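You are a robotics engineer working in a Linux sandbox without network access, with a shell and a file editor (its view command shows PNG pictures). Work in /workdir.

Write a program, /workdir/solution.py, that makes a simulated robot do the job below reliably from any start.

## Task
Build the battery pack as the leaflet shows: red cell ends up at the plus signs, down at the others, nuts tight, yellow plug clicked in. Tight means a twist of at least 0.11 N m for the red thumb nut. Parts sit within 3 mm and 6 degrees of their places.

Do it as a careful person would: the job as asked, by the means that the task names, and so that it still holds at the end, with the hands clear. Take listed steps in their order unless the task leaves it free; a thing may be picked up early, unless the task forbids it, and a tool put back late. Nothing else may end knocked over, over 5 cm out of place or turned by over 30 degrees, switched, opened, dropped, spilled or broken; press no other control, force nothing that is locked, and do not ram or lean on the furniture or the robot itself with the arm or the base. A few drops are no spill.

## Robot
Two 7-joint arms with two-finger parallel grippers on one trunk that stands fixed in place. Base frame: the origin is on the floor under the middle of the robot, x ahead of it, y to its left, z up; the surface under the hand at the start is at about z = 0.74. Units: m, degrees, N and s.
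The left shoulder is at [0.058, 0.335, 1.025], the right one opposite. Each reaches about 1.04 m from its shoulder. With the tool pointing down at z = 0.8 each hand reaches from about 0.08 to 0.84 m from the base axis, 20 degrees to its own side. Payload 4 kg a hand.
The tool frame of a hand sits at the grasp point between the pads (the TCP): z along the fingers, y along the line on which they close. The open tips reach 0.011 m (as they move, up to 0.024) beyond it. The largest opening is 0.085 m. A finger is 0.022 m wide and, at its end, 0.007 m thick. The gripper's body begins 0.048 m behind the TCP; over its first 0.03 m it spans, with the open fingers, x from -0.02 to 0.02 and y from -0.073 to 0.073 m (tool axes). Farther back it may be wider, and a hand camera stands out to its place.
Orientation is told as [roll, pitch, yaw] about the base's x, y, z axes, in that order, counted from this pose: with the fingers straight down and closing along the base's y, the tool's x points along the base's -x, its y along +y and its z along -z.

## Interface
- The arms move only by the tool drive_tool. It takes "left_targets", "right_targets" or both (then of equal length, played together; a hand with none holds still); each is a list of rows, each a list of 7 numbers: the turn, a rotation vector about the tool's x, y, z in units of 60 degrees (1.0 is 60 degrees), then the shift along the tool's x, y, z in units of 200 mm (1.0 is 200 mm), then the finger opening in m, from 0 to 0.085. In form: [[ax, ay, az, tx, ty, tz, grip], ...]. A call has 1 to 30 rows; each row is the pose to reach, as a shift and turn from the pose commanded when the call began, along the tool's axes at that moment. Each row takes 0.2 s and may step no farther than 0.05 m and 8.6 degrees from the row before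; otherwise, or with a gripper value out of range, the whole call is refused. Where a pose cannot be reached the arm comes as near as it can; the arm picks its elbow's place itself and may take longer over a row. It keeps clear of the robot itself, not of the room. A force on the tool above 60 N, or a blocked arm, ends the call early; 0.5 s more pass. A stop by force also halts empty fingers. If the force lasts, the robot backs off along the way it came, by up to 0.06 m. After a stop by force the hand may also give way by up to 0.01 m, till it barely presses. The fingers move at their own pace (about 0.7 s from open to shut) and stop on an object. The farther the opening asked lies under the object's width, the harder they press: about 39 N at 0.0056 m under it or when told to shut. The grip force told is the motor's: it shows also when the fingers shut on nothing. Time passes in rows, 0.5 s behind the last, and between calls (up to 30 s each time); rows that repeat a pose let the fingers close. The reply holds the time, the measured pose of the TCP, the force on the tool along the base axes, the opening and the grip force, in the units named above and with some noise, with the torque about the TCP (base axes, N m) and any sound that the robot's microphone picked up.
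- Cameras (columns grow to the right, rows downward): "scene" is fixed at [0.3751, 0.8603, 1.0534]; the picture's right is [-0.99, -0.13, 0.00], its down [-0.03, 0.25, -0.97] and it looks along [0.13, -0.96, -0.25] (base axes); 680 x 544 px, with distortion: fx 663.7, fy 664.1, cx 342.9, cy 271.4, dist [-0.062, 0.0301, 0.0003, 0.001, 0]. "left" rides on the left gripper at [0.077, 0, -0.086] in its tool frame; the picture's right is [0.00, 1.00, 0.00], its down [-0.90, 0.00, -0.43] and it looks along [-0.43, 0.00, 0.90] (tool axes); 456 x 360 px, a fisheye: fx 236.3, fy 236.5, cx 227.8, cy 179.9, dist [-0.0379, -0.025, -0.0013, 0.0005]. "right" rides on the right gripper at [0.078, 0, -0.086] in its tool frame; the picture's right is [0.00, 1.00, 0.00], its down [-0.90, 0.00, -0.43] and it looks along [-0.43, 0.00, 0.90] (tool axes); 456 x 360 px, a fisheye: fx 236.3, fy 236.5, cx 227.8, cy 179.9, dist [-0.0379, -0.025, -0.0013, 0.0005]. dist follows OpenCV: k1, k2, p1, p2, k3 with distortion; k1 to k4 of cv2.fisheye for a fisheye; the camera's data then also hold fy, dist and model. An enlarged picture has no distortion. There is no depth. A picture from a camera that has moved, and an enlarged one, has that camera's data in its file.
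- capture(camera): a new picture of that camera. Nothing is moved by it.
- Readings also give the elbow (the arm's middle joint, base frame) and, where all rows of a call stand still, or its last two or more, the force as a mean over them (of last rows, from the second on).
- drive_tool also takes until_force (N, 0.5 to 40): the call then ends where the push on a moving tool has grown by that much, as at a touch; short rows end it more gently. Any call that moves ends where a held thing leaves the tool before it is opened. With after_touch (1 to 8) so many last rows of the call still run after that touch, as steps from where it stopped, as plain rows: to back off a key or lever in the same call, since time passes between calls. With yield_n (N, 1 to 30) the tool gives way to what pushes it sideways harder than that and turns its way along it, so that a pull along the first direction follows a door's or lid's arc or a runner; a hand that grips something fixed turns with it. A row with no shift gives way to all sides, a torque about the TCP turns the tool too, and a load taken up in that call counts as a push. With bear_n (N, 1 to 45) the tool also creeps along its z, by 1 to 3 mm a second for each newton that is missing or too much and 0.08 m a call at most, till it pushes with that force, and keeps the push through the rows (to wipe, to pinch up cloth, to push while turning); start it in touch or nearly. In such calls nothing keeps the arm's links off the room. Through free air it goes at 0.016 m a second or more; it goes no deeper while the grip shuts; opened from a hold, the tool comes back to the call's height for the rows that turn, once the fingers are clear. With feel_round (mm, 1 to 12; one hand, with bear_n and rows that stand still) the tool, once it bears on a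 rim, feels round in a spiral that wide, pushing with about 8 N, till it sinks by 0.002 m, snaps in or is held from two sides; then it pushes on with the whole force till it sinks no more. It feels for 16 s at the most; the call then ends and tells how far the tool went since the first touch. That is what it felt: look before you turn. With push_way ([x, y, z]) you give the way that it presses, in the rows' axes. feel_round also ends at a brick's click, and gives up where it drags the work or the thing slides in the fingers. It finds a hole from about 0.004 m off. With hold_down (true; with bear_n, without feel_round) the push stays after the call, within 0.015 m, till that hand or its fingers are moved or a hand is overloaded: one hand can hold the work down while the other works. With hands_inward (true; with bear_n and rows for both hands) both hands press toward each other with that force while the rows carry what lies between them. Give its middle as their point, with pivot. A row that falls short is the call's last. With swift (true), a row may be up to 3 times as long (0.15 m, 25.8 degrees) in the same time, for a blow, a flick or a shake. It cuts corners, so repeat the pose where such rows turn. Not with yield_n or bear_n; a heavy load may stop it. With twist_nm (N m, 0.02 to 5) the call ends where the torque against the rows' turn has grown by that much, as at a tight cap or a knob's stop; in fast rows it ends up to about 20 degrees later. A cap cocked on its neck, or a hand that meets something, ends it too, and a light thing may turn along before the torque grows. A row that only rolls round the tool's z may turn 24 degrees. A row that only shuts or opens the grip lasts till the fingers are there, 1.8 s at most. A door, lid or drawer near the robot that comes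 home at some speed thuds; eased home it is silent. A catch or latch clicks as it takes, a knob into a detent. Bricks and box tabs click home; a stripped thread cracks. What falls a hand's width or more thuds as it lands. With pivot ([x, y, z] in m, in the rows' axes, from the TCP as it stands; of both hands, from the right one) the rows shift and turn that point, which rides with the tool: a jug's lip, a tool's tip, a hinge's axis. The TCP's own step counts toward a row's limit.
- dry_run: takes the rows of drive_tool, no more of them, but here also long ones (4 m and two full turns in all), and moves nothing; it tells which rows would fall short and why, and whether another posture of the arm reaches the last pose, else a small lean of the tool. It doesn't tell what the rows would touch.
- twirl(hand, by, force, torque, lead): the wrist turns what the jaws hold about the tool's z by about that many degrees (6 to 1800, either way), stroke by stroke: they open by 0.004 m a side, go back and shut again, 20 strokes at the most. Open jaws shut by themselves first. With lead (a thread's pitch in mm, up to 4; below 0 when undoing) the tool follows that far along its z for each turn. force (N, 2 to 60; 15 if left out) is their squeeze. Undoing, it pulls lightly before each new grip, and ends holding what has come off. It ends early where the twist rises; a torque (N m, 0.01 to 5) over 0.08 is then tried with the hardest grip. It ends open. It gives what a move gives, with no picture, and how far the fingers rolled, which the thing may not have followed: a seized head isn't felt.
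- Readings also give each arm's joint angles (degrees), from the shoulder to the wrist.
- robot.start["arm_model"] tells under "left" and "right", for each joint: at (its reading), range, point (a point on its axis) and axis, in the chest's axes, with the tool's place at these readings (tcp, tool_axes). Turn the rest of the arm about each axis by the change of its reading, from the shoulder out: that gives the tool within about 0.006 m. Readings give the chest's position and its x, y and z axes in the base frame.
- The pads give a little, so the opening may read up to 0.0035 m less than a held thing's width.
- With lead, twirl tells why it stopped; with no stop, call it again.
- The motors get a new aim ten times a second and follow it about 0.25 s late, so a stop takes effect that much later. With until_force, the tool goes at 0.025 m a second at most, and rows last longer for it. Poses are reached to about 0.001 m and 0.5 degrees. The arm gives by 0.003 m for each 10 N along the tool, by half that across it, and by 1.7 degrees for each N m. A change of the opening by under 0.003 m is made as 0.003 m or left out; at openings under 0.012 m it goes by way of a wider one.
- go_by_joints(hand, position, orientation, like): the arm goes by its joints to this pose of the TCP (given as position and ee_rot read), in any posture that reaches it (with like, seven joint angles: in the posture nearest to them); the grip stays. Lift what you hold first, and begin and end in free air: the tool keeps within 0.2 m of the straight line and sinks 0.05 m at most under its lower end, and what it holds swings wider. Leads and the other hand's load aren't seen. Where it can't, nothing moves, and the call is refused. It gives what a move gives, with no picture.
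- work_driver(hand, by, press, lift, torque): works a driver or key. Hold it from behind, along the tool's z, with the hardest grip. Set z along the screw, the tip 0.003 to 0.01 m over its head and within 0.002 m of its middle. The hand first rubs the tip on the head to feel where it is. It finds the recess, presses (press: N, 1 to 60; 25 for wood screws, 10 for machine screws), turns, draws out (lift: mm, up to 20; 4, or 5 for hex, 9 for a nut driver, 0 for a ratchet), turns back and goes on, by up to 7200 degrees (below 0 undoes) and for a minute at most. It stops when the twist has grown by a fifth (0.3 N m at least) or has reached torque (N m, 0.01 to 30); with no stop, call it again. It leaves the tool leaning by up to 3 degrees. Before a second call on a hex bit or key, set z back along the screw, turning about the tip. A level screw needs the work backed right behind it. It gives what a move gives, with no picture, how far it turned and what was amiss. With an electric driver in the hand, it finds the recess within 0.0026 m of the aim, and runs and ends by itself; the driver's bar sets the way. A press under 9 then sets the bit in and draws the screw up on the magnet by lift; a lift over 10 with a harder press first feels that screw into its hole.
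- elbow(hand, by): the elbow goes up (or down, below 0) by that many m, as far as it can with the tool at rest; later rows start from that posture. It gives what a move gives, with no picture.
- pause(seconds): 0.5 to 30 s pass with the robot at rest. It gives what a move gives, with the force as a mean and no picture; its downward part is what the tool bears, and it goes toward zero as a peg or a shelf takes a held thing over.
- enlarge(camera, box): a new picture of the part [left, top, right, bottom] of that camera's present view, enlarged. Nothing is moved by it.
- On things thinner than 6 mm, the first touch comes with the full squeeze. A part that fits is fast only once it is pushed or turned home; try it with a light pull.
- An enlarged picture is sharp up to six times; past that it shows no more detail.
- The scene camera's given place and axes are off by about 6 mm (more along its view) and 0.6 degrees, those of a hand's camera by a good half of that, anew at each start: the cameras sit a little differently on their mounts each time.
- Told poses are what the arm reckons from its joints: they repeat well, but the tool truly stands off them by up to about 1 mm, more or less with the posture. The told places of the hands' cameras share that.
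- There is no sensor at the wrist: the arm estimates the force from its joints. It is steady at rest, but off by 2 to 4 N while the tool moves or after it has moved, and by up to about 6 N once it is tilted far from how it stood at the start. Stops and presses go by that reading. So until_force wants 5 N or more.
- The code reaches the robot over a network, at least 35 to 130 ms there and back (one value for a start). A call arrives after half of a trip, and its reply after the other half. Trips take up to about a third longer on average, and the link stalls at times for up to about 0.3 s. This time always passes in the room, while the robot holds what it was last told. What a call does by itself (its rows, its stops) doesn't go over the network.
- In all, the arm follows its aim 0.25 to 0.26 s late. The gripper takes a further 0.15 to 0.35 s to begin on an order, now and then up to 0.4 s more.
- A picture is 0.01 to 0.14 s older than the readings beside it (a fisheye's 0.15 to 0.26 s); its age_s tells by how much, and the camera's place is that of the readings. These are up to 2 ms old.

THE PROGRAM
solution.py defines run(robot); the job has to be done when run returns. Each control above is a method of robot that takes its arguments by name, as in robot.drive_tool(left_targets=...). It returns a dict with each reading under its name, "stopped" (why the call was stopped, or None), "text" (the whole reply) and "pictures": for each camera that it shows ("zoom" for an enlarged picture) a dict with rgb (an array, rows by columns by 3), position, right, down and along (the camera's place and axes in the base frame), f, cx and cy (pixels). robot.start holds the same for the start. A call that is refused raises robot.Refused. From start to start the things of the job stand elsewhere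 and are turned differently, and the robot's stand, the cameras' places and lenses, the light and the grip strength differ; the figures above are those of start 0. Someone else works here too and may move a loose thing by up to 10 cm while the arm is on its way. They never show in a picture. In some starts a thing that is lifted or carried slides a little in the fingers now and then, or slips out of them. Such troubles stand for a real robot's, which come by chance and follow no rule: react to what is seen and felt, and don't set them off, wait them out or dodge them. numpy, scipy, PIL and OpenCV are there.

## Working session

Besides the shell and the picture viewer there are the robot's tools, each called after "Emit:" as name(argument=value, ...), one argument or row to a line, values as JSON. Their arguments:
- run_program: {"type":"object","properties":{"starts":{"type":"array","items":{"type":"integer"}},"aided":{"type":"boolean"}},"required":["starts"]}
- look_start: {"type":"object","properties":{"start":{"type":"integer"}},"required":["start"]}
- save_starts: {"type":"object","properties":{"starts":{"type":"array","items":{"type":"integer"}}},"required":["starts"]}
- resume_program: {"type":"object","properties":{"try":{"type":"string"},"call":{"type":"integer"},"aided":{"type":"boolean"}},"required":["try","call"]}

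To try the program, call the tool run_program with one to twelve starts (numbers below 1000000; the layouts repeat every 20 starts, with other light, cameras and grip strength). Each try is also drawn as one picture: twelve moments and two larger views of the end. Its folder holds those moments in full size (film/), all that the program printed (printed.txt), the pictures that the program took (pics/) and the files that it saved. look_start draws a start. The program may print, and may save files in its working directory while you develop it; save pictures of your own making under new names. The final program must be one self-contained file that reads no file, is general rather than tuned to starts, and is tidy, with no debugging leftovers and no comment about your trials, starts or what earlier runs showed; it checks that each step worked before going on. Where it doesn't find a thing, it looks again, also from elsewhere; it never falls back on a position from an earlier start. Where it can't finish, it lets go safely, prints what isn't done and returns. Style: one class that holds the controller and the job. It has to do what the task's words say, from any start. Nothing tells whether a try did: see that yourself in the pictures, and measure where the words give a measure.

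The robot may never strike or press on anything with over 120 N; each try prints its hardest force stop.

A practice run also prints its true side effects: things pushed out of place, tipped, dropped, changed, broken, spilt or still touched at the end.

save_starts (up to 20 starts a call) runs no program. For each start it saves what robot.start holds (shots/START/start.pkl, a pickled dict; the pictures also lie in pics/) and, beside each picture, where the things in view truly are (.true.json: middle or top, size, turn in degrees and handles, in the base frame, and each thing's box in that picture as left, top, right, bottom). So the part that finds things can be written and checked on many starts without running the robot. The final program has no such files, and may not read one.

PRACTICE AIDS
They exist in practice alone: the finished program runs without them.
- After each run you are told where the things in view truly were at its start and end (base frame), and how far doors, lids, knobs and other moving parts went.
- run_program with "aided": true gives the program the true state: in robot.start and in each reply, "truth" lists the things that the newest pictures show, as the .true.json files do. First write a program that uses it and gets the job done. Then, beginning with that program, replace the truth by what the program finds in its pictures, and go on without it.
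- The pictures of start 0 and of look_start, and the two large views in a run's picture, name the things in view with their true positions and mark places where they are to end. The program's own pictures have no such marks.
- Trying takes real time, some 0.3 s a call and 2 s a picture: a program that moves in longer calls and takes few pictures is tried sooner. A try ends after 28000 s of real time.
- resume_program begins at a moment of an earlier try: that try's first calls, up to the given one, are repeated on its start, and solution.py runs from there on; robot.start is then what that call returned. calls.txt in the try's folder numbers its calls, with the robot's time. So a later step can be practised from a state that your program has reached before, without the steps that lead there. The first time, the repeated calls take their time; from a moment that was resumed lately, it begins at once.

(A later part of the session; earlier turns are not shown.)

Emit:
run_program(
  starts=[1201,1203,1206,1211,1215,1216,1217,1219,1200,1202,1204,1205],
)

```text
start 1201: the program ran to its end; ended at 1312 s after 569 calls; force stops 0; side effects: none; picture: runs/027_start1201/film.png
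truly, at the start (base frame, m): green cell middle [0.368, 0.306, 0.759], turned -100.0 degrees; green cell middle [0.36, 0.264, 0.759], turned -100.0 degrees; green cell middle [0.353, 0.223, 0.759], turned -100.0 degrees; green cell middle [0.346, 0.181, 0.759], turned -100.0 degrees; green cell middle [0.339, 0.14, 0.759], turned -100.0 degrees; green cell middle [0.331, 0.099, 0.759], turned -100.0 degrees; grey cell frame middle [0.312, -0.19, 0.747], turned -106.0 degrees; copper link middle [0.536, -0.166, 0.748], turned 136.0 degrees; copper link middle [0.579, -0.387, 0.748], turned -96.0 degrees; copper link middle [0.497, -0.413, 0.748], turned 79.0 degrees; blue pack cover middle [0.47, -0.273, 0.747], turned 166.0 degrees; red thumb nut middle [0.506, 0.365, 0.746], turned -36.0 degrees; red thumb nut middle [0.476, 0.285, 0.746], turned -147.0 degrees; yellow arming plug middle [0.463, 0.166, 0.746], turned -8.0 degrees; plug rest middle [0.497, 0.209, 0.746], turned -95.0 degrees; cell board middle [0.35, 0.202, 0.745], turned -100.0 degrees
truly, at the end (base frame, m): green cell middle [0.47, -0.013, 0.771], turned -5.0 degrees; green cell middle [0.474, 0.039, 0.771], turned -5.0 degrees; green cell middle [0.468, -0.039, 0.771], turned 175.0 degrees; green cell middle [0.472, 0.013, 0.771], turned 175.0 degrees; green cell middle [0.476, 0.065, 0.771], turned 175.0 degrees; green cell middle [0.466, -0.064, 0.771], turned -6.0 degrees; grey cell frame middle [0.471, 0.0, 0.791], turned -95.0 degrees; blue pack cover middle [0.471, 0.0, 0.805], turned -95.0 degrees; red thumb nut middle [0.464, -0.092, 0.818], turned -31.0 degrees; red thumb nut middle [0.479, 0.092, 0.818], turned 143.0 degrees; yellow arming plug middle [0.462, -0.116, 0.77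], turned -94.0 degrees; folded yellow club t-shirt middle [0.385, 0.674, 0.771], turned -93.0 degrees; cell board middle [0.35, 0.202, 0.745], turned -100.0 degrees; plug rest middle [0.497, 0.209, 0.746], turned -95.0 degrees; damper middle [0.268, -0.749, 0.8], turned -95.0 degrees; damper middle [0.205, -0.744, 0.8], turned -95.0 degrees
The pack is built.

start 1203: the program ran to its end; ended at 1452 s after 626 calls; force stops 0; side effects: none; picture: runs/027_start1203/film.png
truly, at the start (base frame, m): green cell middle [0.414, 0.267, 0.759], turned -88.0 degrees; green cell middle [0.415, 0.225, 0.759], turned -88.0 degrees; green cell middle [0.416, 0.183, 0.759], turned -88.0 degrees; green cell middle [0.417, 0.141, 0.759], turned -88.0 degrees; green cell middle [0.419, 0.099, 0.759], turned -88.0 degrees; green cell middle [0.42, 0.057, 0.759], turned -88.0 degrees; grey cell frame middle [0.314, -0.425, 0.747], turned -94.0 degrees; copper link middle [0.479, -0.299, 0.748], turned 16.0 degrees; copper link middle [0.392, -0.23, 0.748], turned -27.0 degrees; copper link middle [0.522, -0.419, 0.748], turned -140.0 degrees; blue pack cover middle [0.42, -0.475, 0.747], turned 98.0 degrees; red thumb nut middle [0.586, 0.236, 0.746], turned -117.0 degrees; red thumb nut middle [0.497, 0.2, 0.746], turned 170.0 degrees; yellow arming plug middle [0.62, 0.18, 0.746], turned 163.0 degrees; cell holder middle [0.503, -0.105, 0.784], turned -94.0 degrees; leaflet middle [0.713, -0.127, 0.873], turned -88.0 degrees
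truly, at the end (base frame, m): green cell middle [0.499, -0.158, 0.771], turned -3.0 degrees; green cell middle [0.503, -0.107, 0.771], turned -121.0 degrees; green cell middle [0.507, -0.055, 0.771], turned -3.0 degrees; green cell middle [0.502, -0.132, 0.771], turned 176.0 degrees; green cell middle [0.505, -0.081, 0.771], turned -175.0 degrees; green cell middle [0.509, -0.029, 0.771], turned 176.0 degrees; grey cell frame middle [0.504, -0.093, 0.791], turned -94.0 degrees; blue pack cover middle [0.504, -0.093, 0.805], turned -94.0 degrees; red thumb nut middle [0.498, -0.185, 0.818], turned -129.0 degrees; red thumb nut middle [0.51, -0.002, 0.818], turned 135.0 degrees; yellow arming plug middle [0.496, -0.209, 0.77], turned 86.0 degrees; cell board middle [0.417, 0.162, 0.745], turned -88.0 degrees; cell holder middle [0.503, -0.105, 0.784], turned -94.0 degrees; plug rest middle [0.528, 0.115, 0.746], turned -94.0 degrees
Trouble: the cell slipped out of the right hand.
Trouble: the cell slipped out of the left hand.
Trouble: the frame is no longer where it was.
Trouble: the plug slipped out of the left hand.
The pack is built.

start 1206: the program ran to its end; ended at 1394 s after 594 calls; force stops 0; side effects: none; picture: runs/027_start1206/film.png
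truly, at the start (base frame, m): green cell middle [0.397, 0.406, 0.759], turned -75.0 degrees; green cell middle [0.408, 0.365, 0.759], turned -75.0 degrees; green cell middle [0.42, 0.325, 0.759], turned -75.0 degrees; green cell middle [0.431, 0.284, 0.759], turned -75.0 degrees; green cell middle [0.442, 0.244, 0.759], turned -75.0 degrees; green cell middle [0.453, 0.203, 0.759], turned -75.0 degrees; grey cell frame middle [0.502, -0.113, 0.747], turned 119.0 degrees; copper link middle [0.801, -0.197, 0.748], turned 37.0 degrees; copper link middle [0.674, -0.064, 0.748], turned -74.0 degrees; copper link middle [0.693, -0.264, 0.748], turned 100.0 degrees; blue pack cover middle [0.576, -0.322, 0.747], turned 114.0 degrees; red thumb nut middle [0.537, 0.501, 0.746], turned 23.0 degrees; red thumb nut middle [0.626, 0.267, 0.746], turned -8.0 degrees; yellow arming plug middle [0.624, 0.316, 0.746], turned -36.0 degrees; plug rest middle [0.569, 0.271, 0.746], turned -84.0 degrees; cell board middle [0.425, 0.304, 0.745], turned -75.0 degrees
truly, at the end (base frame, m): green cell middle [0.59, -0.004, 0.771], turned 6.0 degrees; green cell middle [0.584, 0.048, 0.771], turned 5.0 degrees; green cell middle [0.579, 0.1, 0.771], turned 11.0 degrees; green cell middle [0.587, 0.022, 0.771], turned -172.0 degrees; green cell middle [0.582, 0.074, 0.771], turned -58.0 degrees; green cell middle [0.575, 0.126, 0.771], turned -175.0 degrees; grey cell frame middle [0.583, 0.062, 0.791], turned 97.0 degrees; blue pack cover middle [0.582, 0.061, 0.805], turned -84.0 degrees; red thumb nut middle [0.593, -0.03, 0.818], turned -14.0 degrees; red thumb nut middle [0.573, 0.153, 0.818], turned 21.0 degrees; yellow arming plug middle [0.596, -0.054, 0.77], turned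 -84.0 degrees; cell board middle [0.425, 0.304, 0.745], turned -75.0 degrees; plug rest middle [0.569, 0.271, 0.746], turned -84.0 degrees; folded yellow club t-shirt middle [0.372, 0.708, 0.771], turned -82.0 degrees; damper middle [0.46, -0.719, 0.8], turned -84.0 degrees; folded yellow club t-shirt middle [0.375, 0.712, 0.75], turned -85.0 degrees
Trouble: the cell slipped out of the left hand.
Trouble: the cell slipped out of the left hand.
Trouble: the frame is no longer where it was.
The pack is built.

start 1211: the program ran to its end; ended at 1299 s after 559 calls; force stops 0; side effects: none; picture: runs/027_start1211/film.png
truly, at the start (base frame, m): green cell middle [0.344, 0.314, 0.759], turned -81.0 degrees; green cell middle [0.351, 0.273, 0.759], turned -81.0 degrees; green cell middle [0.357, 0.231, 0.759], turned -81.0 degrees; green cell middle [0.364, 0.19, 0.759], turned -81.0 degrees; green cell middle [0.37, 0.148, 0.759], turned -81.0 degrees; green cell middle [0.376, 0.107, 0.759], turned -81.0 degrees; grey cell frame middle [0.389, -0.195, 0.747], turned -85.0 degrees; copper link middle [0.576, -0.006, 0.748], turned -47.0 degrees; copper link middle [0.551, -0.165, 0.748], turned 61.0 degrees; copper link middle [0.652, -0.343, 0.748], turned 147.0 degrees; blue pack cover middle [0.488, -0.298, 0.747], turned -77.0 degrees; red thumb nut middle [0.568, 0.27, 0.746], turned -175.0 degrees; red thumb nut middle [0.436, 0.266, 0.746], turned -3.0 degrees; yellow arming plug middle [0.437, 0.218, 0.748], turned 173.0 degrees; plug rest middle [0.491, 0.275, 0.746], turned -86.0 degrees; cell holder middle [0.498, 0.053, 0.784], turned -86.0 degrees
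truly, at the end (base frame, m): green cell middle [0.495, 0.103, 0.771], turned 5.0 degrees; green cell middle [0.501, 0.025, 0.771], turned -175.0 degrees; green cell middle [0.497, 0.077, 0.771], turned -174.0 degrees; green cell middle [0.493, 0.129, 0.771], turned -176.0 degrees; green cell middle [0.503, 0.0, 0.771], turned 4.0 degrees; green cell middle [0.499, 0.051, 0.771], turned 5.0 degrees; grey cell frame middle [0.498, 0.065, 0.791], turned -86.0 degrees; blue pack cover middle [0.498, 0.065, 0.805], turned 95.0 degrees; red thumb nut middle [0.505, -0.027, 0.818], turned -84.0 degrees; red thumb nut middle [0.49, 0.156, 0.818], turned -60.0 degrees; yellow arming plug middle [0.507, -0.051, 0.77], turned -85.0 degrees; plug rest middle [0.491, 0.275, 0.746], turned -86.0 degrees; cell board middle [0.36, 0.21, 0.745], turned -81.0 degrees; damper middle [0.415, -0.707, 0.8], turned -86.0 degrees; damper middle [0.351, -0.712, 0.8], turned -86.0 degrees; red coil spring middle [0.506, -0.687, 0.769], turned -86.0 degrees
Trouble: the right hand missed the link.
The pack is built.

start 1215: the program ran to its end; ended at 1252 s after 534 calls; force stops 0; side effects: none; picture: runs/027_start1215/film.png
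truly, at the start (base frame, m): green cell middle [0.402, 0.263, 0.759], turned -100.0 degrees; green cell middle [0.395, 0.222, 0.759], turned -100.0 degrees; green cell middle [0.388, 0.181, 0.759], turned -100.0 degrees; green cell middle [0.381, 0.139, 0.759], turned -100.0 degrees; green cell middle [0.374, 0.098, 0.759], turned -100.0 degrees; green cell middle [0.367, 0.056, 0.759], turned -100.0 degrees; grey cell frame middle [0.365, -0.09, 0.747], turned -67.0 degrees; copper link middle [0.568, -0.133, 0.748], turned -111.0 degrees; copper link middle [0.618, -0.408, 0.748], turned 6.0 degrees; copper link middle [0.404, -0.231, 0.748], turned -38.0 degrees; blue pack cover middle [0.459, -0.392, 0.747], turned -99.0 degrees; red thumb nut middle [0.534, 0.282, 0.746], turned 171.0 degrees; red thumb nut middle [0.57, 0.22, 0.746], turned -120.0 degrees; yellow arming plug middle [0.583, 0.12, 0.746], turned 95.0 degrees; plug rest middle [0.518, 0.166, 0.746], turned -93.0 degrees; cell board middle [0.385, 0.16, 0.745], turned -100.0 degrees
truly, at the end (base frame, m): green cell middle [0.497, -0.057, 0.771], turned -2.0 degrees; green cell middle [0.5, -0.004, 0.771], turned -2.0 degrees; green cell middle [0.496, -0.083, 0.771], turned 176.0 degrees; green cell middle [0.498, -0.031, 0.771], turned 177.0 degrees; green cell middle [0.501, 0.021, 0.771], turned 177.0 degrees; green cell middle [0.494, -0.108, 0.771], turned -2.0 degrees; grey cell frame middle [0.497, -0.043, 0.791], turned -93.0 degrees; blue pack cover middle [0.498, -0.043, 0.805], turned -93.0 degrees; red thumb nut middle [0.493, -0.135, 0.818], turned 169.0 degrees; red thumb nut middle [0.502, 0.049, 0.818], turned -113.0 degrees; yellow arming plug middle [0.491, -0.159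, 0.77], turned -93.0 degrees; folded yellow club t-shirt middle [0.394, 0.628, 0.771], turned -92.0 degrees; folded yellow club t-shirt middle [0.397, 0.632, 0.75], turned -94.0 degrees; cell board middle [0.385, 0.16, 0.745], turned -100.0 degrees; plug rest middle [0.518, 0.166, 0.746], turned -93.0 degrees; red coil spring middle [0.409, -0.79, 0.769], turned -93.0 degrees
The pack is built.

start 1216: the program ran to its end; ended at 1299 s after 577 calls; force stops 0; side effects: none; picture: runs/027_start1216/film.png
truly, at the start (base frame, m): green cell middle [0.432, 0.25, 0.759], turned -97.0 degrees; green cell middle [0.427, 0.209, 0.759], turned -97.0 degrees; green cell middle [0.422, 0.167, 0.759], turned -97.0 degrees; green cell middle [0.417, 0.125, 0.759], turned -97.0 degrees; green cell middle [0.413, 0.083, 0.759], turned -97.0 degrees; green cell middle [0.408, 0.042, 0.759], turned -97.0 degrees; grey cell frame middle [0.398, -0.275, 0.747], turned -79.0 degrees; copper link middle [0.451, -0.135, 0.748], turned -34.0 degrees; copper link middle [0.628, -0.039, 0.748], turned 142.0 degrees; copper link middle [0.522, -0.275, 0.748], turned 102.0 degrees; blue pack cover middle [0.661, -0.389, 0.747], turned -139.0 degrees; red thumb nut middle [0.659, 0.375, 0.746], turned 143.0 degrees; red thumb nut middle [0.638, 0.175, 0.746], turned 85.0 degrees; yellow arming plug middle [0.648, 0.094, 0.746], turned -131.0 degrees; cell holder middle [0.537, -0.073, 0.784], turned -92.0 degrees; leaflet middle [0.771, -0.07, 0.873], turned -92.0 degrees
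truly, at the end (base frame, m): green cell middle [0.535, -0.126, 0.771], turned -2.0 degrees; green cell middle [0.537, -0.073, 0.771], turned -3.0 degrees; green cell middle [0.54, -0.021, 0.771], turned -3.0 degrees; green cell middle [0.536, -0.1, 0.771], turned 174.0 degrees; green cell middle [0.539, -0.047, 0.771], turned 172.0 degrees; green cell middle [0.541, 0.005, 0.771], turned 179.0 degrees; grey cell frame middle [0.538, -0.061, 0.791], turned -92.0 degrees; blue pack cover middle [0.538, -0.06, 0.805], turned -92.0 degrees; red thumb nut middle [0.534, -0.152, 0.818], turned 166.0 degrees; red thumb nut middle [0.541, 0.032, 0.818], turned 79.0 degrees; yellow arming plug middle [0.533, -0.176, 0.77], turned -92.0 degrees; folded yellow club t-shirt middle [0.426, 0.609, 0.771], turned -91.0 degrees; cell board middle [0.42, 0.146, 0.745], turned -97.0 degrees; plug rest middle [0.556, 0.149, 0.746], turned -92.0 degrees; red coil spring middle [0.458, -0.808, 0.769], turned -92.0 degrees
Trouble: the cell slipped out of the left hand.
Trouble: the left hand missed the plug.
The pack is built.

start 1217: the program ran to its end; ended at 1468 s after 621 calls; force stops 0; side effects: none; picture: runs/027_start1217/film.png
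truly, at the start (base frame, m): green cell middle [0.525, 0.289, 0.759], turned -96.0 degrees; green cell middle [0.52, 0.248, 0.759], turned -96.0 degrees; green cell middle [0.515, 0.206, 0.759], turned -96.0 degrees; green cell middle [0.51, 0.164, 0.759], turned -96.0 degrees; green cell middle [0.506, 0.122, 0.759], turned -96.0 degrees; green cell middle [0.501, 0.081, 0.759], turned -96.0 degrees; grey cell frame middle [0.524, -0.451, 0.747], turned 93.0 degrees; copper link middle [0.457, -0.121, 0.748], turned -180.0 degrees; copper link middle [0.425, -0.282, 0.748], turned 95.0 degrees; copper link middle [0.423, -0.177, 0.748], turned 85.0 degrees; blue pack cover middle [0.687, -0.422, 0.747], turned 179.0 degrees; red thumb nut middle [0.713, 0.343, 0.746], turned 104.0 degrees; red thumb nut middle [0.639, 0.254, 0.746], turned 116.0 degrees; yellow arming plug middle [0.594, 0.087, 0.746], turned 89.0 degrees; cell board middle [0.513, 0.185, 0.745], turned -96.0 degrees; cell holder middle [0.585, -0.096, 0.784], turned -92.0 degrees
truly, at the end (base frame, m): green cell middle [0.584, -0.15, 0.771], turned -3.0 degrees; green cell middle [0.585, -0.097, 0.771], turned -3.0 degrees; green cell middle [0.584, -0.123, 0.771], turned 178.0 degrees; green cell middle [0.586, -0.072, 0.771], turned 178.0 degrees; grey cell frame middle [0.586, -0.084, 0.791], turned 88.0 degrees; blue pack cover middle [0.586, -0.084, 0.805], turned -92.0 degrees; red thumb nut middle [0.582, -0.176, 0.818], turned -93.0 degrees; red thumb nut middle [0.589, 0.008, 0.818], turned 135.0 degrees; yellow arming plug middle [0.581, -0.2, 0.77], turned -92.0 degrees; folded yellow club t-shirt middle [0.474, 0.586, 0.771], turned -91.0 degrees; cell board middle [0.513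, 0.185, 0.745], turned -96.0 degrees
Trouble: the frame slipped out of the right hand.
Trouble: the nut slipped out of the left hand.
Trouble: the plug is no longer where it was.
The pack is built.

start 1219: the program ran to its end; ended at 1310 s after 537 calls; force stops 0; side effects: none; picture: runs/027_start1219/film.png
truly, at the start (base frame, m): green cell middle [0.433, 0.319, 0.759], turned -88.0 degrees; green cell middle [0.434, 0.277, 0.759], turned -88.0 degrees; green cell middle [0.436, 0.235, 0.759], turned -88.0 degrees; green cell middle [0.437, 0.194, 0.759], turned -88.0 degrees; green cell middle [0.438, 0.152, 0.759], turned -88.0 degrees; green cell middle [0.44, 0.11, 0.759], turned -88.0 degrees; grey cell frame middle [0.471, -0.267, 0.747], turned -79.0 degrees; copper link middle [0.672, -0.386, 0.748], turned -112.0 degrees; copper link middle [0.676, -0.08, 0.748], turned -45.0 degrees; copper link middle [0.64, -0.242, 0.748], turned -71.0 degrees; blue pack cover middle [0.578, -0.241, 0.747], turned -90.0 degrees; red thumb nut middle [0.527, 0.428, 0.746], turned 172.0 degrees; red thumb nut middle [0.521, 0.356, 0.746], turned -17.0 degrees; yellow arming plug middle [0.646, 0.184, 0.746], turned 31.0 degrees; plug rest middle [0.562, 0.231, 0.746], turned -83.0 degrees; cell board middle [0.436, 0.215, 0.745], turned -88.0 degrees
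truly, at the end (base frame, m): green cell middle [0.578, 0.008, 0.771], turned 5.0 degrees; green cell middle [0.572, 0.06, 0.771], turned 5.0 degrees; green cell middle [0.582, -0.018, 0.771], turned -172.0 degrees; green cell middle [0.575, 0.034, 0.771], turned -173.0 degrees; green cell middle [0.569, 0.086, 0.771], turned -168.0 degrees; green cell middle [0.584, -0.043, 0.771], turned 7.0 degrees; grey cell frame middle [0.577, 0.021, 0.791], turned -83.0 degrees; blue pack cover middle [0.577, 0.021, 0.805], turned -83.0 degrees; red thumb nut middle [0.587, -0.07, 0.818], turned 162.0 degrees; red thumb nut middle [0.566, 0.113, 0.818], turned 28.0 degrees; yellow arming plug middle [0.59, -0.094, 0.77], turned -83.0 degrees; folded yellow club t-shirt middle [0.363, 0.666, 0.771], turned -82.0 degrees; cell board middle [0.436, 0.214, 0.745], turned -88.0 degrees; folded yellow club t-shirt middle [0.366, 0.671, 0.75], turned -85.0 degrees; plug rest middle [0.562, 0.231, 0.746], turned -83.0 degrees; damper middle [0.458, -0.761, 0.8], turned -83.0 degrees
The pack is built.

start 1200: the program ran to its end; ended at 1398 s after 579 calls; force stops 0; side effects: none; picture: runs/027_start1200/film.png
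truly, at the start (base frame, m): green cell middle [0.493, 0.286, 0.759], turned -98.0 degrees; green cell middle [0.487, 0.245, 0.759], turned -98.0 degrees; green cell middle [0.482, 0.203, 0.759], turned -98.0 degrees; green cell middle [0.476, 0.162, 0.759], turned -98.0 degrees; green cell middle [0.47, 0.12, 0.759], turned -98.0 degrees; green cell middle [0.464, 0.078, 0.759], turned -98.0 degrees; grey cell frame middle [0.446, -0.28, 0.747], turned -78.0 degrees; copper link middle [0.687, 0.019, 0.748], turned 4.0 degrees; copper link middle [0.73, -0.351, 0.748], turned 39.0 degrees; copper link middle [0.48, 0.009, 0.748], turned 22.0 degrees; blue pack cover middle [0.576, -0.319, 0.747], turned -99.0 degrees; red thumb nut middle [0.599, 0.343, 0.746], turned 83.0 degrees; red thumb nut middle [0.709, 0.273, 0.746], turned 20.0 degrees; yellow arming plug middle [0.564, 0.188, 0.746], turned -127.0 degrees; cell board middle [0.479, 0.182, 0.745], turned -98.0 degrees; plug rest middle [0.632, 0.186, 0.746], turned -95.0 degrees
truly, at the end (base frame, m): green cell middle [0.609, 0.043, 0.771], turned 179.0 degrees; grey cell frame middle [0.604, -0.022, 0.791], turned -95.0 degrees; blue pack cover middle [0.604, -0.022, 0.805], turned 85.0 degrees; red thumb nut middle [0.612, 0.07, 0.818], turned 11.0 degrees; yellow arming plug middle [0.593, -0.137, 0.77], turned -95.0 degrees; cell board middle [0.479, 0.183, 0.745], turned -98.0 degrees; damper middle [0.329, -0.764, 0.8], turned -95.0 degrees; damper middle [0.393, -0.769, 0.8], turned -95.0 degrees; red coil spring middle [0.487, -0.765, 0.769], turned -95.0 degrees; plug rest middle [0.632, 0.186, 0.746], turned -95.0 degrees; bleeding block middle [0.358, -0.798, 0.749], turned -95.0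 degrees
Trouble: the right hand missed the cover.
The pack is built.

start 1202: the program ran to its end; ended at 1261 s after 531 calls; force stops 0; side effects: none; picture: runs/027_start1202/film.png
truly, at the start (base frame, m): green cell middle [0.419, 0.324, 0.759], turned -94.0 degrees; green cell middle [0.416, 0.282, 0.759], turned -94.0 degrees; green cell middle [0.413, 0.24, 0.759], turned -94.0 degrees; green cell middle [0.41, 0.198, 0.759], turned -94.0 degrees; green cell middle [0.407, 0.156, 0.759], turned -94.0 degrees; green cell middle [0.404, 0.114, 0.759], turned -94.0 degrees; grey cell frame middle [0.438, -0.092, 0.747], turned -88.0 degrees; copper link middle [0.609, -0.164, 0.748], turned 112.0 degrees; copper link middle [0.385, -0.05, 0.748], turned 85.0 degrees; copper link middle [0.621, -0.36, 0.748], turned 132.0 degrees; blue pack cover middle [0.506, -0.331, 0.747], turned -100.0 degrees; red thumb nut middle [0.501, 0.281, 0.746], turned 167.0 degrees; red thumb nut middle [0.657, 0.215, 0.746], turned -58.0 degrees; yellow arming plug middle [0.505, 0.189, 0.746], turned 79.0 degrees; plug rest middle [0.564, 0.182, 0.746], turned -91.0 degrees; cell board middle [0.412, 0.219, 0.745], turned -94.0 degrees
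truly, at the end (base frame, m): green cell middle [0.549, -0.042, 0.771], turned -1.0 degrees; green cell middle [0.55, 0.01, 0.771], turned -1.0 degrees; green cell middle [0.55, -0.016, 0.771], turned 179.0 degrees; green cell middle [0.551, 0.036, 0.771], turned 179.0 degrees; grey cell frame middle [0.549, -0.029, 0.791], turned -91.0 degrees; blue pack cover middle [0.55, -0.029, 0.805], turned -91.0 degrees; red thumb nut middle [0.551, 0.064, 0.818], turned -26.0 degrees; yellow arming plug middle [0.547, -0.144, 0.77], turned -91.0 degrees; cell board middle [0.412, 0.219, 0.745], turned -94.0 degrees; plug rest middle [0.564, 0.182, 0.746], turned -91.0 degrees; damper middle [0.389, -0.788, 0.8], turned -91.0 degrees; damper middle [0.325, -0.786, 0.8], turned -91.0 degrees; red coil spring middle [0.482, -0.777, 0.769], turned -91.0 degrees
The pack is built.

start 1204: the program ran to its end; ended at 1483 s after 626 calls; force stops 0; side effects: none; picture: runs/027_start1204/film.png
truly, at the start (base frame, m): green cell middle [0.364, 0.281, 0.759], turned -97.0 degrees; green cell middle [0.359, 0.239, 0.759], turned -97.0 degrees; green cell middle [0.354, 0.198, 0.759], turned -97.0 degrees; green cell middle [0.349, 0.156, 0.759], turned -97.0 degrees; green cell middle [0.344, 0.114, 0.759], turned -97.0 degrees; green cell middle [0.339, 0.072, 0.759], turned -97.0 degrees; grey cell frame middle [0.306, -0.235, 0.747], turned -86.0 degrees; copper link middle [0.555, 0.13, 0.748], turned 165.0 degrees; copper link middle [0.335, -0.069, 0.748], turned -124.0 degrees; copper link middle [0.489, -0.258, 0.748], turned -21.0 degrees; blue pack cover middle [0.395, -0.313, 0.747], turned -86.0 degrees; red thumb nut middle [0.525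, 0.44, 0.746], turned -20.0 degrees; red thumb nut middle [0.487, 0.283, 0.746], turned -123.0 degrees; yellow arming plug middle [0.44, 0.243, 0.746], turned 72.0 degrees; leaflet middle [0.678, -0.098, 0.873], turned -96.0 degrees; cell holder middle [0.451, -0.033, 0.784], turned -96.0 degrees
truly, at the end (base frame, m): green cell middle [0.445, -0.087, 0.771], turned -5.0 degrees; grey cell frame middle [0.452, -0.022, 0.791], turned -96.0 degrees; blue pack cover middle [0.452, -0.022, 0.805], turned -96.0 degrees; red thumb nut middle [0.442, -0.113, 0.818], turned -5.0 degrees; red thumb nut middle [0.462, 0.07, 0.818], turned 154.0 degrees; yellow arming plug middle [0.44, -0.137, 0.77], turned -96.0 degrees; folded yellow club t-shirt middle [0.385, 0.655, 0.771], turned -95.0 degrees; folded yellow club t-shirt middle [0.388, 0.659, 0.75], turned -97.0 degrees; cell board middle [0.351, 0.176, 0.745], turned -97.0 degrees; plug rest middle [0.484, 0.187, 0.746], turned -96.0 degrees; damper middle [0.23, -0.765, 0.8], turned -96.0 degrees; damper middle [0.166, -0.758, 0.8], turned -96.0 degrees
Trouble: the cell slipped out of the right hand.
Trouble: the frame slipped out of the right hand.
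The pack is built.

start 1205: the program ran to its end; ended at 1705 s after 730 calls; force stops 0; side effects: none; picture: runs/027_start1205/film.png
truly, at the start (base frame, m): green cell middle [0.44, 0.346, 0.759], turned -89.0 degrees; green cell middle [0.44, 0.304, 0.759], turned -89.0 degrees; green cell middle [0.441, 0.262, 0.759], turned -89.0 degrees; green cell middle [0.442, 0.22, 0.759], turned -89.0 degrees; green cell middle [0.443, 0.178, 0.759], turned -89.0 degrees; green cell middle [0.444, 0.136, 0.759], turned -89.0 degrees; grey cell frame middle [0.455, -0.281, 0.747], turned -77.0 degrees; copper link middle [0.458, -0.021, 0.748], turned -110.0 degrees; copper link middle [0.519, -0.435, 0.748], turned 37.0 degrees; copper link middle [0.679, -0.359, 0.748], turned 13.0 degrees; blue pack cover middle [0.563, -0.28, 0.747], turned -76.0 degrees; red thumb nut middle [0.661, 0.273, 0.746], turned 114.0 degrees; red thumb nut middle [0.513, 0.223, 0.746], turned 130.0 degrees; yellow arming plug middle [0.74, 0.19, 0.746], turned -38.0 degrees; cell board middle [0.442, 0.241, 0.745], turned -89.0 degrees; plug rest middle [0.581, 0.223, 0.746], turned -88.0 degrees
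truly, at the end (base frame, m): green cell middle [0.582, -0.052, 0.771], turned 2.0 degrees; green cell middle [0.58, 0.0, 0.771], turned 3.0 degrees; green cell middle [0.578, 0.052, 0.771], turned 4.0 degrees; green cell middle [0.581, -0.026, 0.771], turned -176.0 degrees; green cell middle [0.579, 0.026, 0.771], turned -176.0 degrees; green cell middle [0.577, 0.078, 0.771], turned -177.0 degrees; grey cell frame middle [0.58, 0.012, 0.791], turned -88.0 degrees; blue pack cover middle [0.58, 0.013, 0.805], turned 92.0 degrees; red thumb nut middle [0.583, -0.079, 0.818], turned 164.0 degrees; red thumb nut middle [0.576, 0.105, 0.818], turned 141.0 degrees; yellow arming plug middle [0.584, -0.103, 0.77], turned -88.0 degrees; cell board middle [0.442, 0.241, 0.745], turned -89.0 degrees; folded yellow club t-shirt middle [0.415, 0.672, 0.771], turned -86.0 degrees; folded yellow club t-shirt middle [0.418, 0.677, 0.75], turned -89.0 degrees; plug rest middle [0.581, 0.223, 0.746], turned -88.0 degrees; damper middle [0.402, -0.757, 0.8], turned -88.0 degrees
Trouble: the cell slipped out of the left hand.
Trouble: the frame can't be made out in the right hand.
Trouble: the frame can't be made out in the right hand.
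Trouble: the link slipped out of the right hand.
Trouble: the nut slipped out of the left hand.
Trouble: the plug is no longer where it was.
Trouble: the plug slipped out of the left hand.
The pack is built.
```

```bash
cd /workdir && grep -n "PRINT\|=== STEP" runs/027_start1205/log.txt | cut -c1-150; ls runs/027_start1200/pics | tail -8; grep -n "nut" runs/027_start1200/log.txt | grep "find_at_seat" | cut -c1-200;  grep -n "nut" runs/027_start1202/log.txt | grep "find_at_seat" | cut -c1-200; grep -c "torque asked" runs/027_start12*/log.txt
```

```text
32:=== STEP cell [-65.00 0.00 31.00 | 0.0 -90.0 0.0] after call 53 t 98 cpu 3
49:PRINT Trouble: the cell slipped out of the left hand.
133:=== STEP cell [-13.00 0.00 31.00 | 0.0 -90.0 0.0] after call 104 t 194 cpu 7
223:=== STEP cell [39.00 0.00 31.00 | 0.0 -90.0 0.0] after call 148 t 276 cpu 11
311:=== STEP cell [-39.00 0.00 31.80 | -127.3 -0.0 127.3] after call 190 t 356 cpu 14
398:=== STEP cell [13.00 0.00 31.80 | -127.3 -0.0 127.3] after call 231 t 429 cpu 17
487:=== STEP cell [65.00 0.00 31.80 | -127.3 -0.0 127.3] after call 274 t 505 cpu 21
577:=== STEP frame [0.00 0.00 44.00 | 0.0 0.0 0.0] after call 318 t 582 cpu 24
607:PRINT Trouble: the frame can't be made out in the right hand.
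611:PRINT Trouble: the frame can't be made out in the right hand.
657:=== STEP link [-52.00 0.00 53.00 | 0.0 0.0 0.0] after call 378 t 677 cpu 33
693:=== STEP link [0.00 0.00 53.00 | 0.0 0.0 0.0] after call 407 t 727 cpu 34
713:PRINT Trouble: the link slipped out of the right hand.
770:=== STEP link [52.00 0.00 53.00 | 0.0 0.0 0.0] after call 451 t 793 cpu 37
831:=== STEP cover [0.00 0.00 58.00 | 0.0 0.0 0.0] after call 482 t 836 cpu 39
868:=== STEP nut [-92.00 0.00 72.00 | 0.0 0.0 0.0] after call 515 t 887 cpu 40
905:=== STEP nut [92.00 0.00 72.00 | 0.0 0.0 0.0] after call 544 t 1111 cpu 40
924:PRINT Trouble: the nut slipped out of the left hand.
1016:=== STEP plug [116.00 0.00 22.00 | 0.0 -90.0 0.0] after call 614 t 1436 cpu 47
1076:PRINT Trouble: the plug is no longer where it was.
1118:PRINT Trouble: the plug slipped out of the left hand.
1234:PRINT The pack is built.
614_zoom.json
614_zoom.png
618_zoom.json
618_zoom.png
627_zoom.json
627_zoom.png
637_zoom.json
637_zoom.png
564:   fit find_at_seat nut [485] x1 q 0.94 [610.80 70.27 811.06 | -0.1 -0.8 -94.8] d [0.13 -0.72 0.18 | 0.4 -0.6 0.5]
641:   fit find_at_seat nut [538] x1 q 0.98 [596.07 -114.29 810.85 | 0.5 -0.7 -95.7] d [-1.06 0.30 -0.02 | 0.8 -0.0 -0.5]
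539:   fit find_at_seat nut [462] x1 q 0.95 [550.43 64.74 812.00 | -0.3 -1.1 -91.2] d [-0.51 -0.69 -0.28 | 0.6 -0.9 0.1]
575:   fit find_at_seat nut [490] x1 q 0.97 [546.25 -119.60 811.58 | 0.3 -0.8 -91.7] d [0.88 -0.79 -0.71 | 0.7 -0.3 -0.5]
runs/027_start1200/log.txt:2
runs/027_start1201/log.txt:2
runs/027_start1202/log.txt:2
runs/027_start1203/log.txt:2
runs/027_start1204/log.txt:2
runs/027_start1205/log.txt:2
runs/027_start1206/log.txt:2
runs/027_start1211/log.txt:2
runs/027_start1215/log.txt:2
runs/027_start1216/log.txt:2
runs/027_start1217/log.txt:2
runs/027_start1219/log.txt:2
```

View /workdir/runs/027_start1202/film.png

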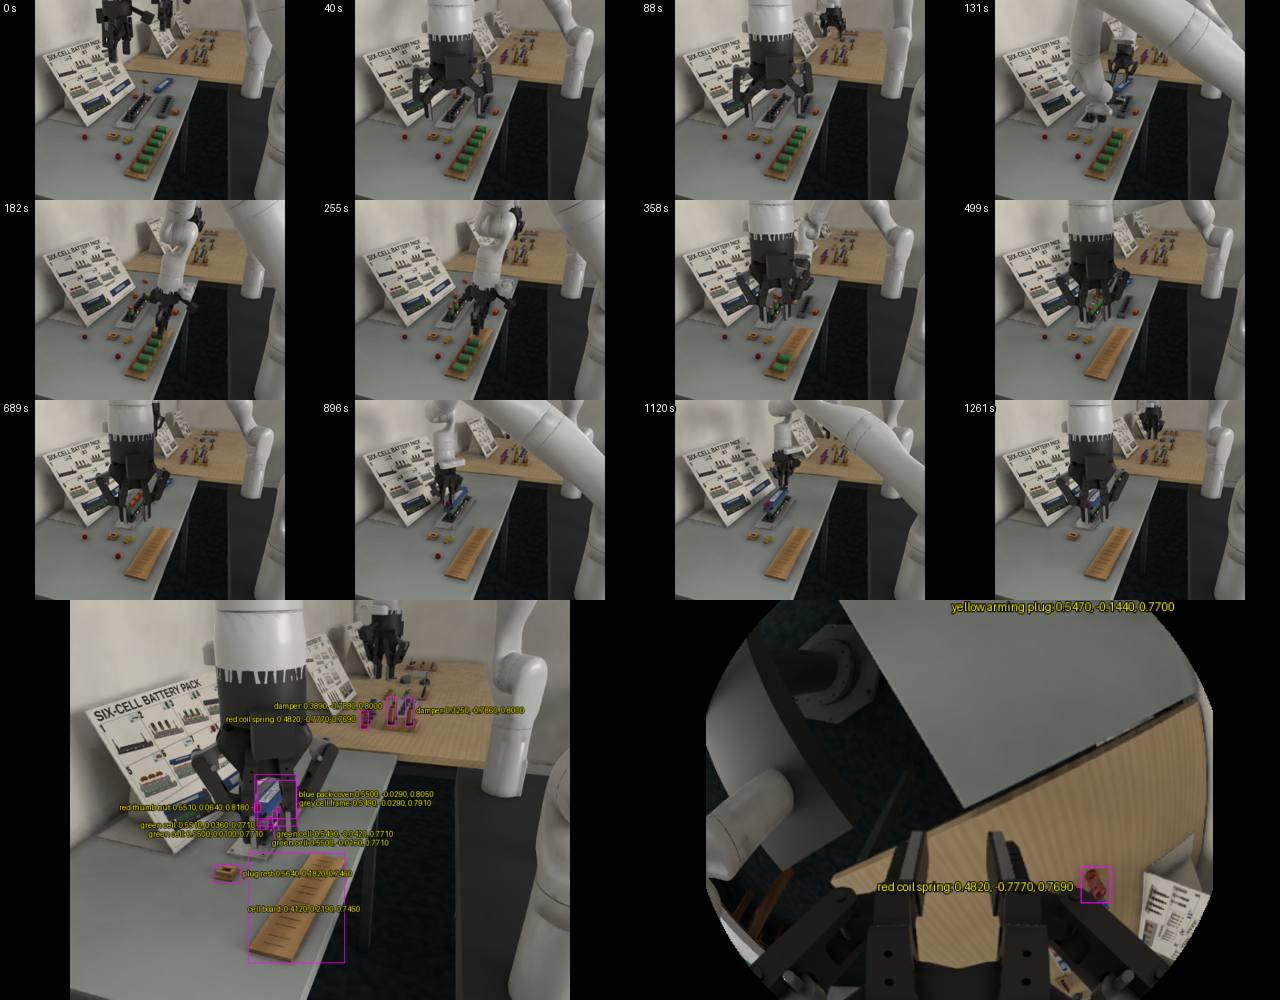

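```bash
cd /workdir && sed -n 585,656p runs/027_start1205/log.txt | cut -c1-170 | grep -v "travel\|set_fing"
```

```text
   fit examine frame [327] x1 q 0.94 [454.62 -280.48 739.77 | -0.1 -0.1 -76.9] d [1.09 -4.90 -0.33 | 0.0 -0.1 -1.2]
   fit fit_loose frame [327] x1 q 0.61 [459.46 -304.19 738.84 | 2.1 7.2 -76.8] d [-1.80 -0.66 -0.99 | -2.6 6.5 0.0]
   fit fit_loose frame [327] x1 q 0.74 [466.09 -330.83 739.93 | -0.4 1.3 -76.9] d [-0.36 -0.22 0.03 | -1.0 0.9 0.0]
   fit fit_loose frame [327] x1 q 0.69 [448.51 -255.41 739.15 | -1.6 0.0 -76.9] d [0.20 -0.28 -0.56 | -1.1 -0.8 0.0]
   fit fit_loose frame [327] x1 q 0.57 [445.05 -231.77 736.89 | -0.7 -12.3 -76.1] d [2.38 1.70 -2.77 | 6.6 -9.2 0.6]
PICK frame [454.62 -280.48 739.77 | 0.0 0.0 -76.9] right cost 0.0 [0.00 0.00 26.96 | 0.0 0.0 0.0]
   fit pick frame [329, 330] x1 q 0.94 [454.88 -280.33 740.12 | -0.1 -0.1 -76.9] d [-0.09 0.28 0.35 | -0.0 -0.1 0.0]
   fit fit_loose frame [329, 330] x1 q 0.76 [460.76 -305.71 740.11 | -0.2 -0.1 -76.9] d [0.05 -0.01 -0.07 | -0.1 -0.0 0.0]
   fit fit_loose frame [329, 330] x1 q 0.72 [466.67 -331.05 740.16 | -0.1 -0.1 -76.9] d [0.08 -0.00 -0.08 | -0.0 -0.0 0.0]
   fit fit_loose frame [329, 330] x1 q 0.79 [449.02 -255.14 739.78 | -0.2 -0.2 -76.9] d [0.14 -0.00 -0.28 | -0.0 -0.2 -0.0]
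   fit fit_loose frame [329, 330] x1 q 0.71 [443.11 -229.82 739.63 | -0.4 -0.2 -76.9] d [0.14 -0.03 -0.37 | -0.1 -0.2 -0.0]
331 t600 close_on<pick<fetch r 6 [ 454.8 -279.8  787.2] [-0.1, 0.2, -76.9] F [0.2, 0.5, 2.4] T [-0.22, 0.15, -0.11] o46.4 J(38 42 46 116 -46 42 140) 
332 t602 settle<close_on<pick<fetch r 2 [ 455.  -279.7  787.6] [0.0, 0.2, -76.9] F [0.2, 0.8, 2.4] T [-0.27, 0.13, -0.09] o46.4 J(38 42 46 116 -46 42 140) 
333 t603 settle<close_on<pick<fetch r 2 [ 455.  -279.7  787.5] [0.0, 0.2, -76.9] F [0.1, 0.6, 2.4] T [-0.25, 0.12, -0.11] o46.4 J(38 42 46 116 -46 42 140) 
   settled 0.76 mm 0.20 deg
334 t604 close_on<pick<fetch r 6 [ 455.1 -280.5  767.1] [0.0, 0.1, -76.9] F [0.2, -0.4, 3.1] T [-0.07, -0.05, -0.03] o46.4 J(37 44 44 117 -50 40 144) 
336 t608 lift<pick<fetch r 4 [ 454.5 -280.5  792.6] [0.1, -0.3, -77.0] F [0.4, 0.7, -0.6] T [-0.26, 0.04, -0.18] o36.4 J(39 42 47 116 -46 42 140) 
   fit measure_held frame [339, 340] x25 q 0.41 [474.86 7.35 835.76 | -0.1 0.8 -86.5] d [0.89 -0.13 -0.48 | -0.5 0.5 1.1]
PRINT Trouble: the frame can't be made out in the right hand.
   fit measure_held frame [343, 344] x25 q 0.39 [474.46 7.17 835.80 | 0.3 1.0 -86.5] d [0.78 -0.13 -0.74 | -0.3 0.9 1.1]
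PRINT Trouble: the frame can't be made out in the right hand.
348 t634 put_down<set_aside<recover r 10 [ 492.2 -170.1  769.2] [-0.3, 0.5, -87.7] F [-0.6, 0.7, 6.8] T [-0.12, 0.23, 0.06] o36.0 J(50 51 48 104 -50 50 116) 
350 t638 lift<put_down<set_aside<recover r 6 [ 492.5 -169.7  809.5] [-0.3, 0.5, -87.7] F [-0.6, -0.7, 1.1] T [0.09, -0.02, -0.06] o46.4 J(52 46 51 103 -45 54 112) 
   spot frame 352 ['[499.18 -78.46 740.08 | -0.0 0.0 -87.7]']
   spot frame 354 ['[496.90 -96.56 740.08 | -0.0 0.0 -87.7]']
   fit examine frame [355] x1 q 0.92 [491.81 -93.03 742.63 | -6.8 6.1 -88.4] d [-3.73 -4.95 2.55 | -8.3 -0.3 -0.8]
   fit fit_loose frame [355] x1 q 0.68 [494.43 -118.44 741.69 | 2.3 1.1 -88.6] d [-0.54 2.10 -0.80 | 9.0 2.5 0.1]
   fit fit_loose frame [355] x1 q 0.71 [492.56 -145.17 742.43 | -8.6 8.2 -88.3] d [0.14 -0.52 -0.59 | -2.5 0.2 0.0]
   fit fit_loose frame [355] x1 q 0.64 [490.72 -67.37 741.84 | -9.0 6.8 -88.3] d [0.32 -0.33 -0.70 | -1.8 -0.9 -0.1]
   fit fit_loose frame [355] x1 q 0.59 [490.23 -41.62 740.53 | -8.7 5.4 -88.4] d [0.56 0.01 -1.83 | -0.7 -1.6 -0.1]
PICK frame [491.81 -93.03 742.63 | 0.0 0.0 -88.5] right cost 0.0 [0.00 0.00 26.96 | 0.0 0.0 0.0]
   fit pick frame [357, 358] x1 q 0.92 [491.17 -92.67 743.58 | -8.7 8.3 -88.3] d [-0.38 -0.63 0.95 | -10.8 -0.1 -0.1]
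   fit fit_loose frame [357, 358] x1 q 0.75 [491.84 -118.82 743.44 | -8.7 8.1 -88.3] d [0.15 0.05 -0.19 | 0.1 -0.1 -0.0]
   fit fit_loose frame [357, 358] x1 q 0.70 [492.48 -144.79 743.54 | -8.7 8.2 -88.3] d [0.14 0.04 -0.14 | 0.0 -0.1 -0.0]
   fit fit_loose frame [357, 358] x1 q 0.76 [490.50 -66.71 743.47 | -8.7 8.3 -88.3] d [0.03 -0.01 -0.06 | -0.1 -0.0 -0.0]
   fit fit_loose frame [357, 358] x1 q 0.69 [489.89 -40.78 743.21 | -8.8 8.1 -88.3] d [0.09 0.06 -0.25 | 0.0 -0.2 -0.0]
359 t650 close_on<pick<fetch r 6 [491.6 -93.  790.1] [0.3, -0.1, -88.8] F [0.1, 0.2, 1.6] T [-0.2, 0.05, -0.18] o46.4 J(59 51 50 98 -47 55 102) 
360 t651 settle<close_on<pick<fetch r 2 [491.2 -92.2 790.8] [-0.1, 0.1, -88.4] F [-0.3, -0.4, 0.9] T [-0.08, -0.08, -0.08] o46.4 J(58 51 50 97 -47 55 102) 
   settled 0.54 mm 0.22 deg
361 t653 close_on<pick<fetch r 6 [490.6 -93.2 770.4] [-0.2, 0.1, -88.4] F [0.0, -0.1, 1.3] T [-0.05, 0.11, -0.15] o46.4 J(58 53 49 98 -49 53 104) 
363 t656 lift<pick<fetch r 4 [491.2 -92.3 796.1] [-0.1, 0.1, -88.4] F [-0.9, 1.3, 0.5] T [-0.21, -0.05, -0.39] o37.6 J(58 51 51 97 -47 56 102) 
   fit measure_held frame [366, 367] x1 q 0.88 [473.46 8.31 836.10 | -7.3 6.7 -86.7] d [0.47 -1.51 -0.44 | -8.8 -0.3 0.6]
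   held [0.47 -1.51 -27.40 | -8.8 -0.3 0.6]
368 t663 line_up r 5 [534.7  11.5 863.9] [8.9, 0.6, -88.5] F [-0.1, -0.4, 0.5] T [-0.13, 0.11, -0.04] o37.6 J(67 51 56 82 -44 60 86) 
369 t667 line_up r 14 [577.1  13.2 842.9] [9.0, 0.2, -88.4] F [0.0, 0.2, 1.8] T [-0.24, 0.17, 0.06] o37.6 J(62 56 55 75 -45 62 86) 
370 t668 settle<line_up r 2 [576.9  13.5 841. ] [9.0, 0.2, -88.4] F [-1.1, 0.3, 1.3] T [-0.32, 0.0, 0.07] o37.6 J(62 56 54 75 -45 62 86) 
   settled 0.52 mm 0.25 deg
371 t670 enter r 10 [576.7  13.  833.8] [9.0, 0.2, -88.3] F [-1.3, 0.4, 2.1] T [-0.15, -0.06, 0.1] o37.6 J(62 57 54 75 -46 61 86) 
   fit measure_held frame [372, 373] x1 q 0.91 [579.76 12.77 806.59 | -1.8 1.5 -87.8] d [-0.05 0.26 0.09 | -2.2 0.0 -0.1]
   held [0.41 -1.25 -27.35 | -11.1 -0.3 0.5]
   dip frame lag 1.02 off 0.05 0.13
374 t673 push_home r 9 [576.3  12.7 810.8] [11.3, 0.4, -88.3] F [-0.3, -1.9, 5.1] T [-0.03, 0.09, 0.06] o37.6 J(63 58 53 79 -47 55 88) 
   short -0.32 snapped False
376 t677 lift r 9 [576.3  12.7 855.9] [11.2, 0.4, -88.3] F [-0.2, 0.4, 0.6] T [-0.2, 0.03, -0.17] o46.8 J(63 54 54 77 -44 60 85) 
   fit find_at_seat frame [377, 378] x1 q 0.82 [580.18 12.87 784.13 | 0.1 -0.3 -87.8] d [-0.03 0.56 0.08 | 0.3 -0.1 -0.1]
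   seated True
```

```bash
cd /workdir && export OMP_NUM_THREADS=1 && cat dev/t_v.py | head -30; ls runs/027_start1205/pics | grep png | sed -n 95,125p | tr '\n' ' '; python3 dev/t_v.py 0.8 027:1205:339 027:1205:340 027:1205:346 027:1205:355 027:1205:357 027:1205:366
```

```text
import sys; sys.path.insert(0,'dev')
from dv import *
ims=[]
for a in sys.argv[2:]:
    run,n=a.rsplit(':',1); n=int(n); r=Run(run); F=[f for f in r.fits if n in f[2]]; v=r.view(n)
    if F: f=max(F,key=lambda f:f[-1][1]); ims.append(overlay(v,f[3],f[-1][0],'%s %s q%.2f'%(a,f[0],f[-1][1])))
    else: ims.append(show(v['rgb']*v['gains'])); cv2.putText(ims[-1],a,(4,16),0,0.5,(0,255,255),1)
mont(ims,min(4,len(ims)),'dev/m.png',float(sys.argv[1]))
324_left.png 327_left.png 328_zoom.png 330_left.png 331_zoom.png 333_zoom.png 340_zoom.png 344_zoom.png 353_zoom.png 362_zoom.png 364_zoom.png 366_zoom.png 368_right.png 370_right.png 371_zoom.png 373_zoom.png 374_zoom.png 384_zoom.png 385_zoom.png 388_zoom.png 389_zoom.png 391_right.png 397_right.png 399_right.png 400_zoom.png 403_zoom.png 404_zoom.png 412_zoom.png 413_zoom.png 418_zoom.png 419_zoom.png 
```

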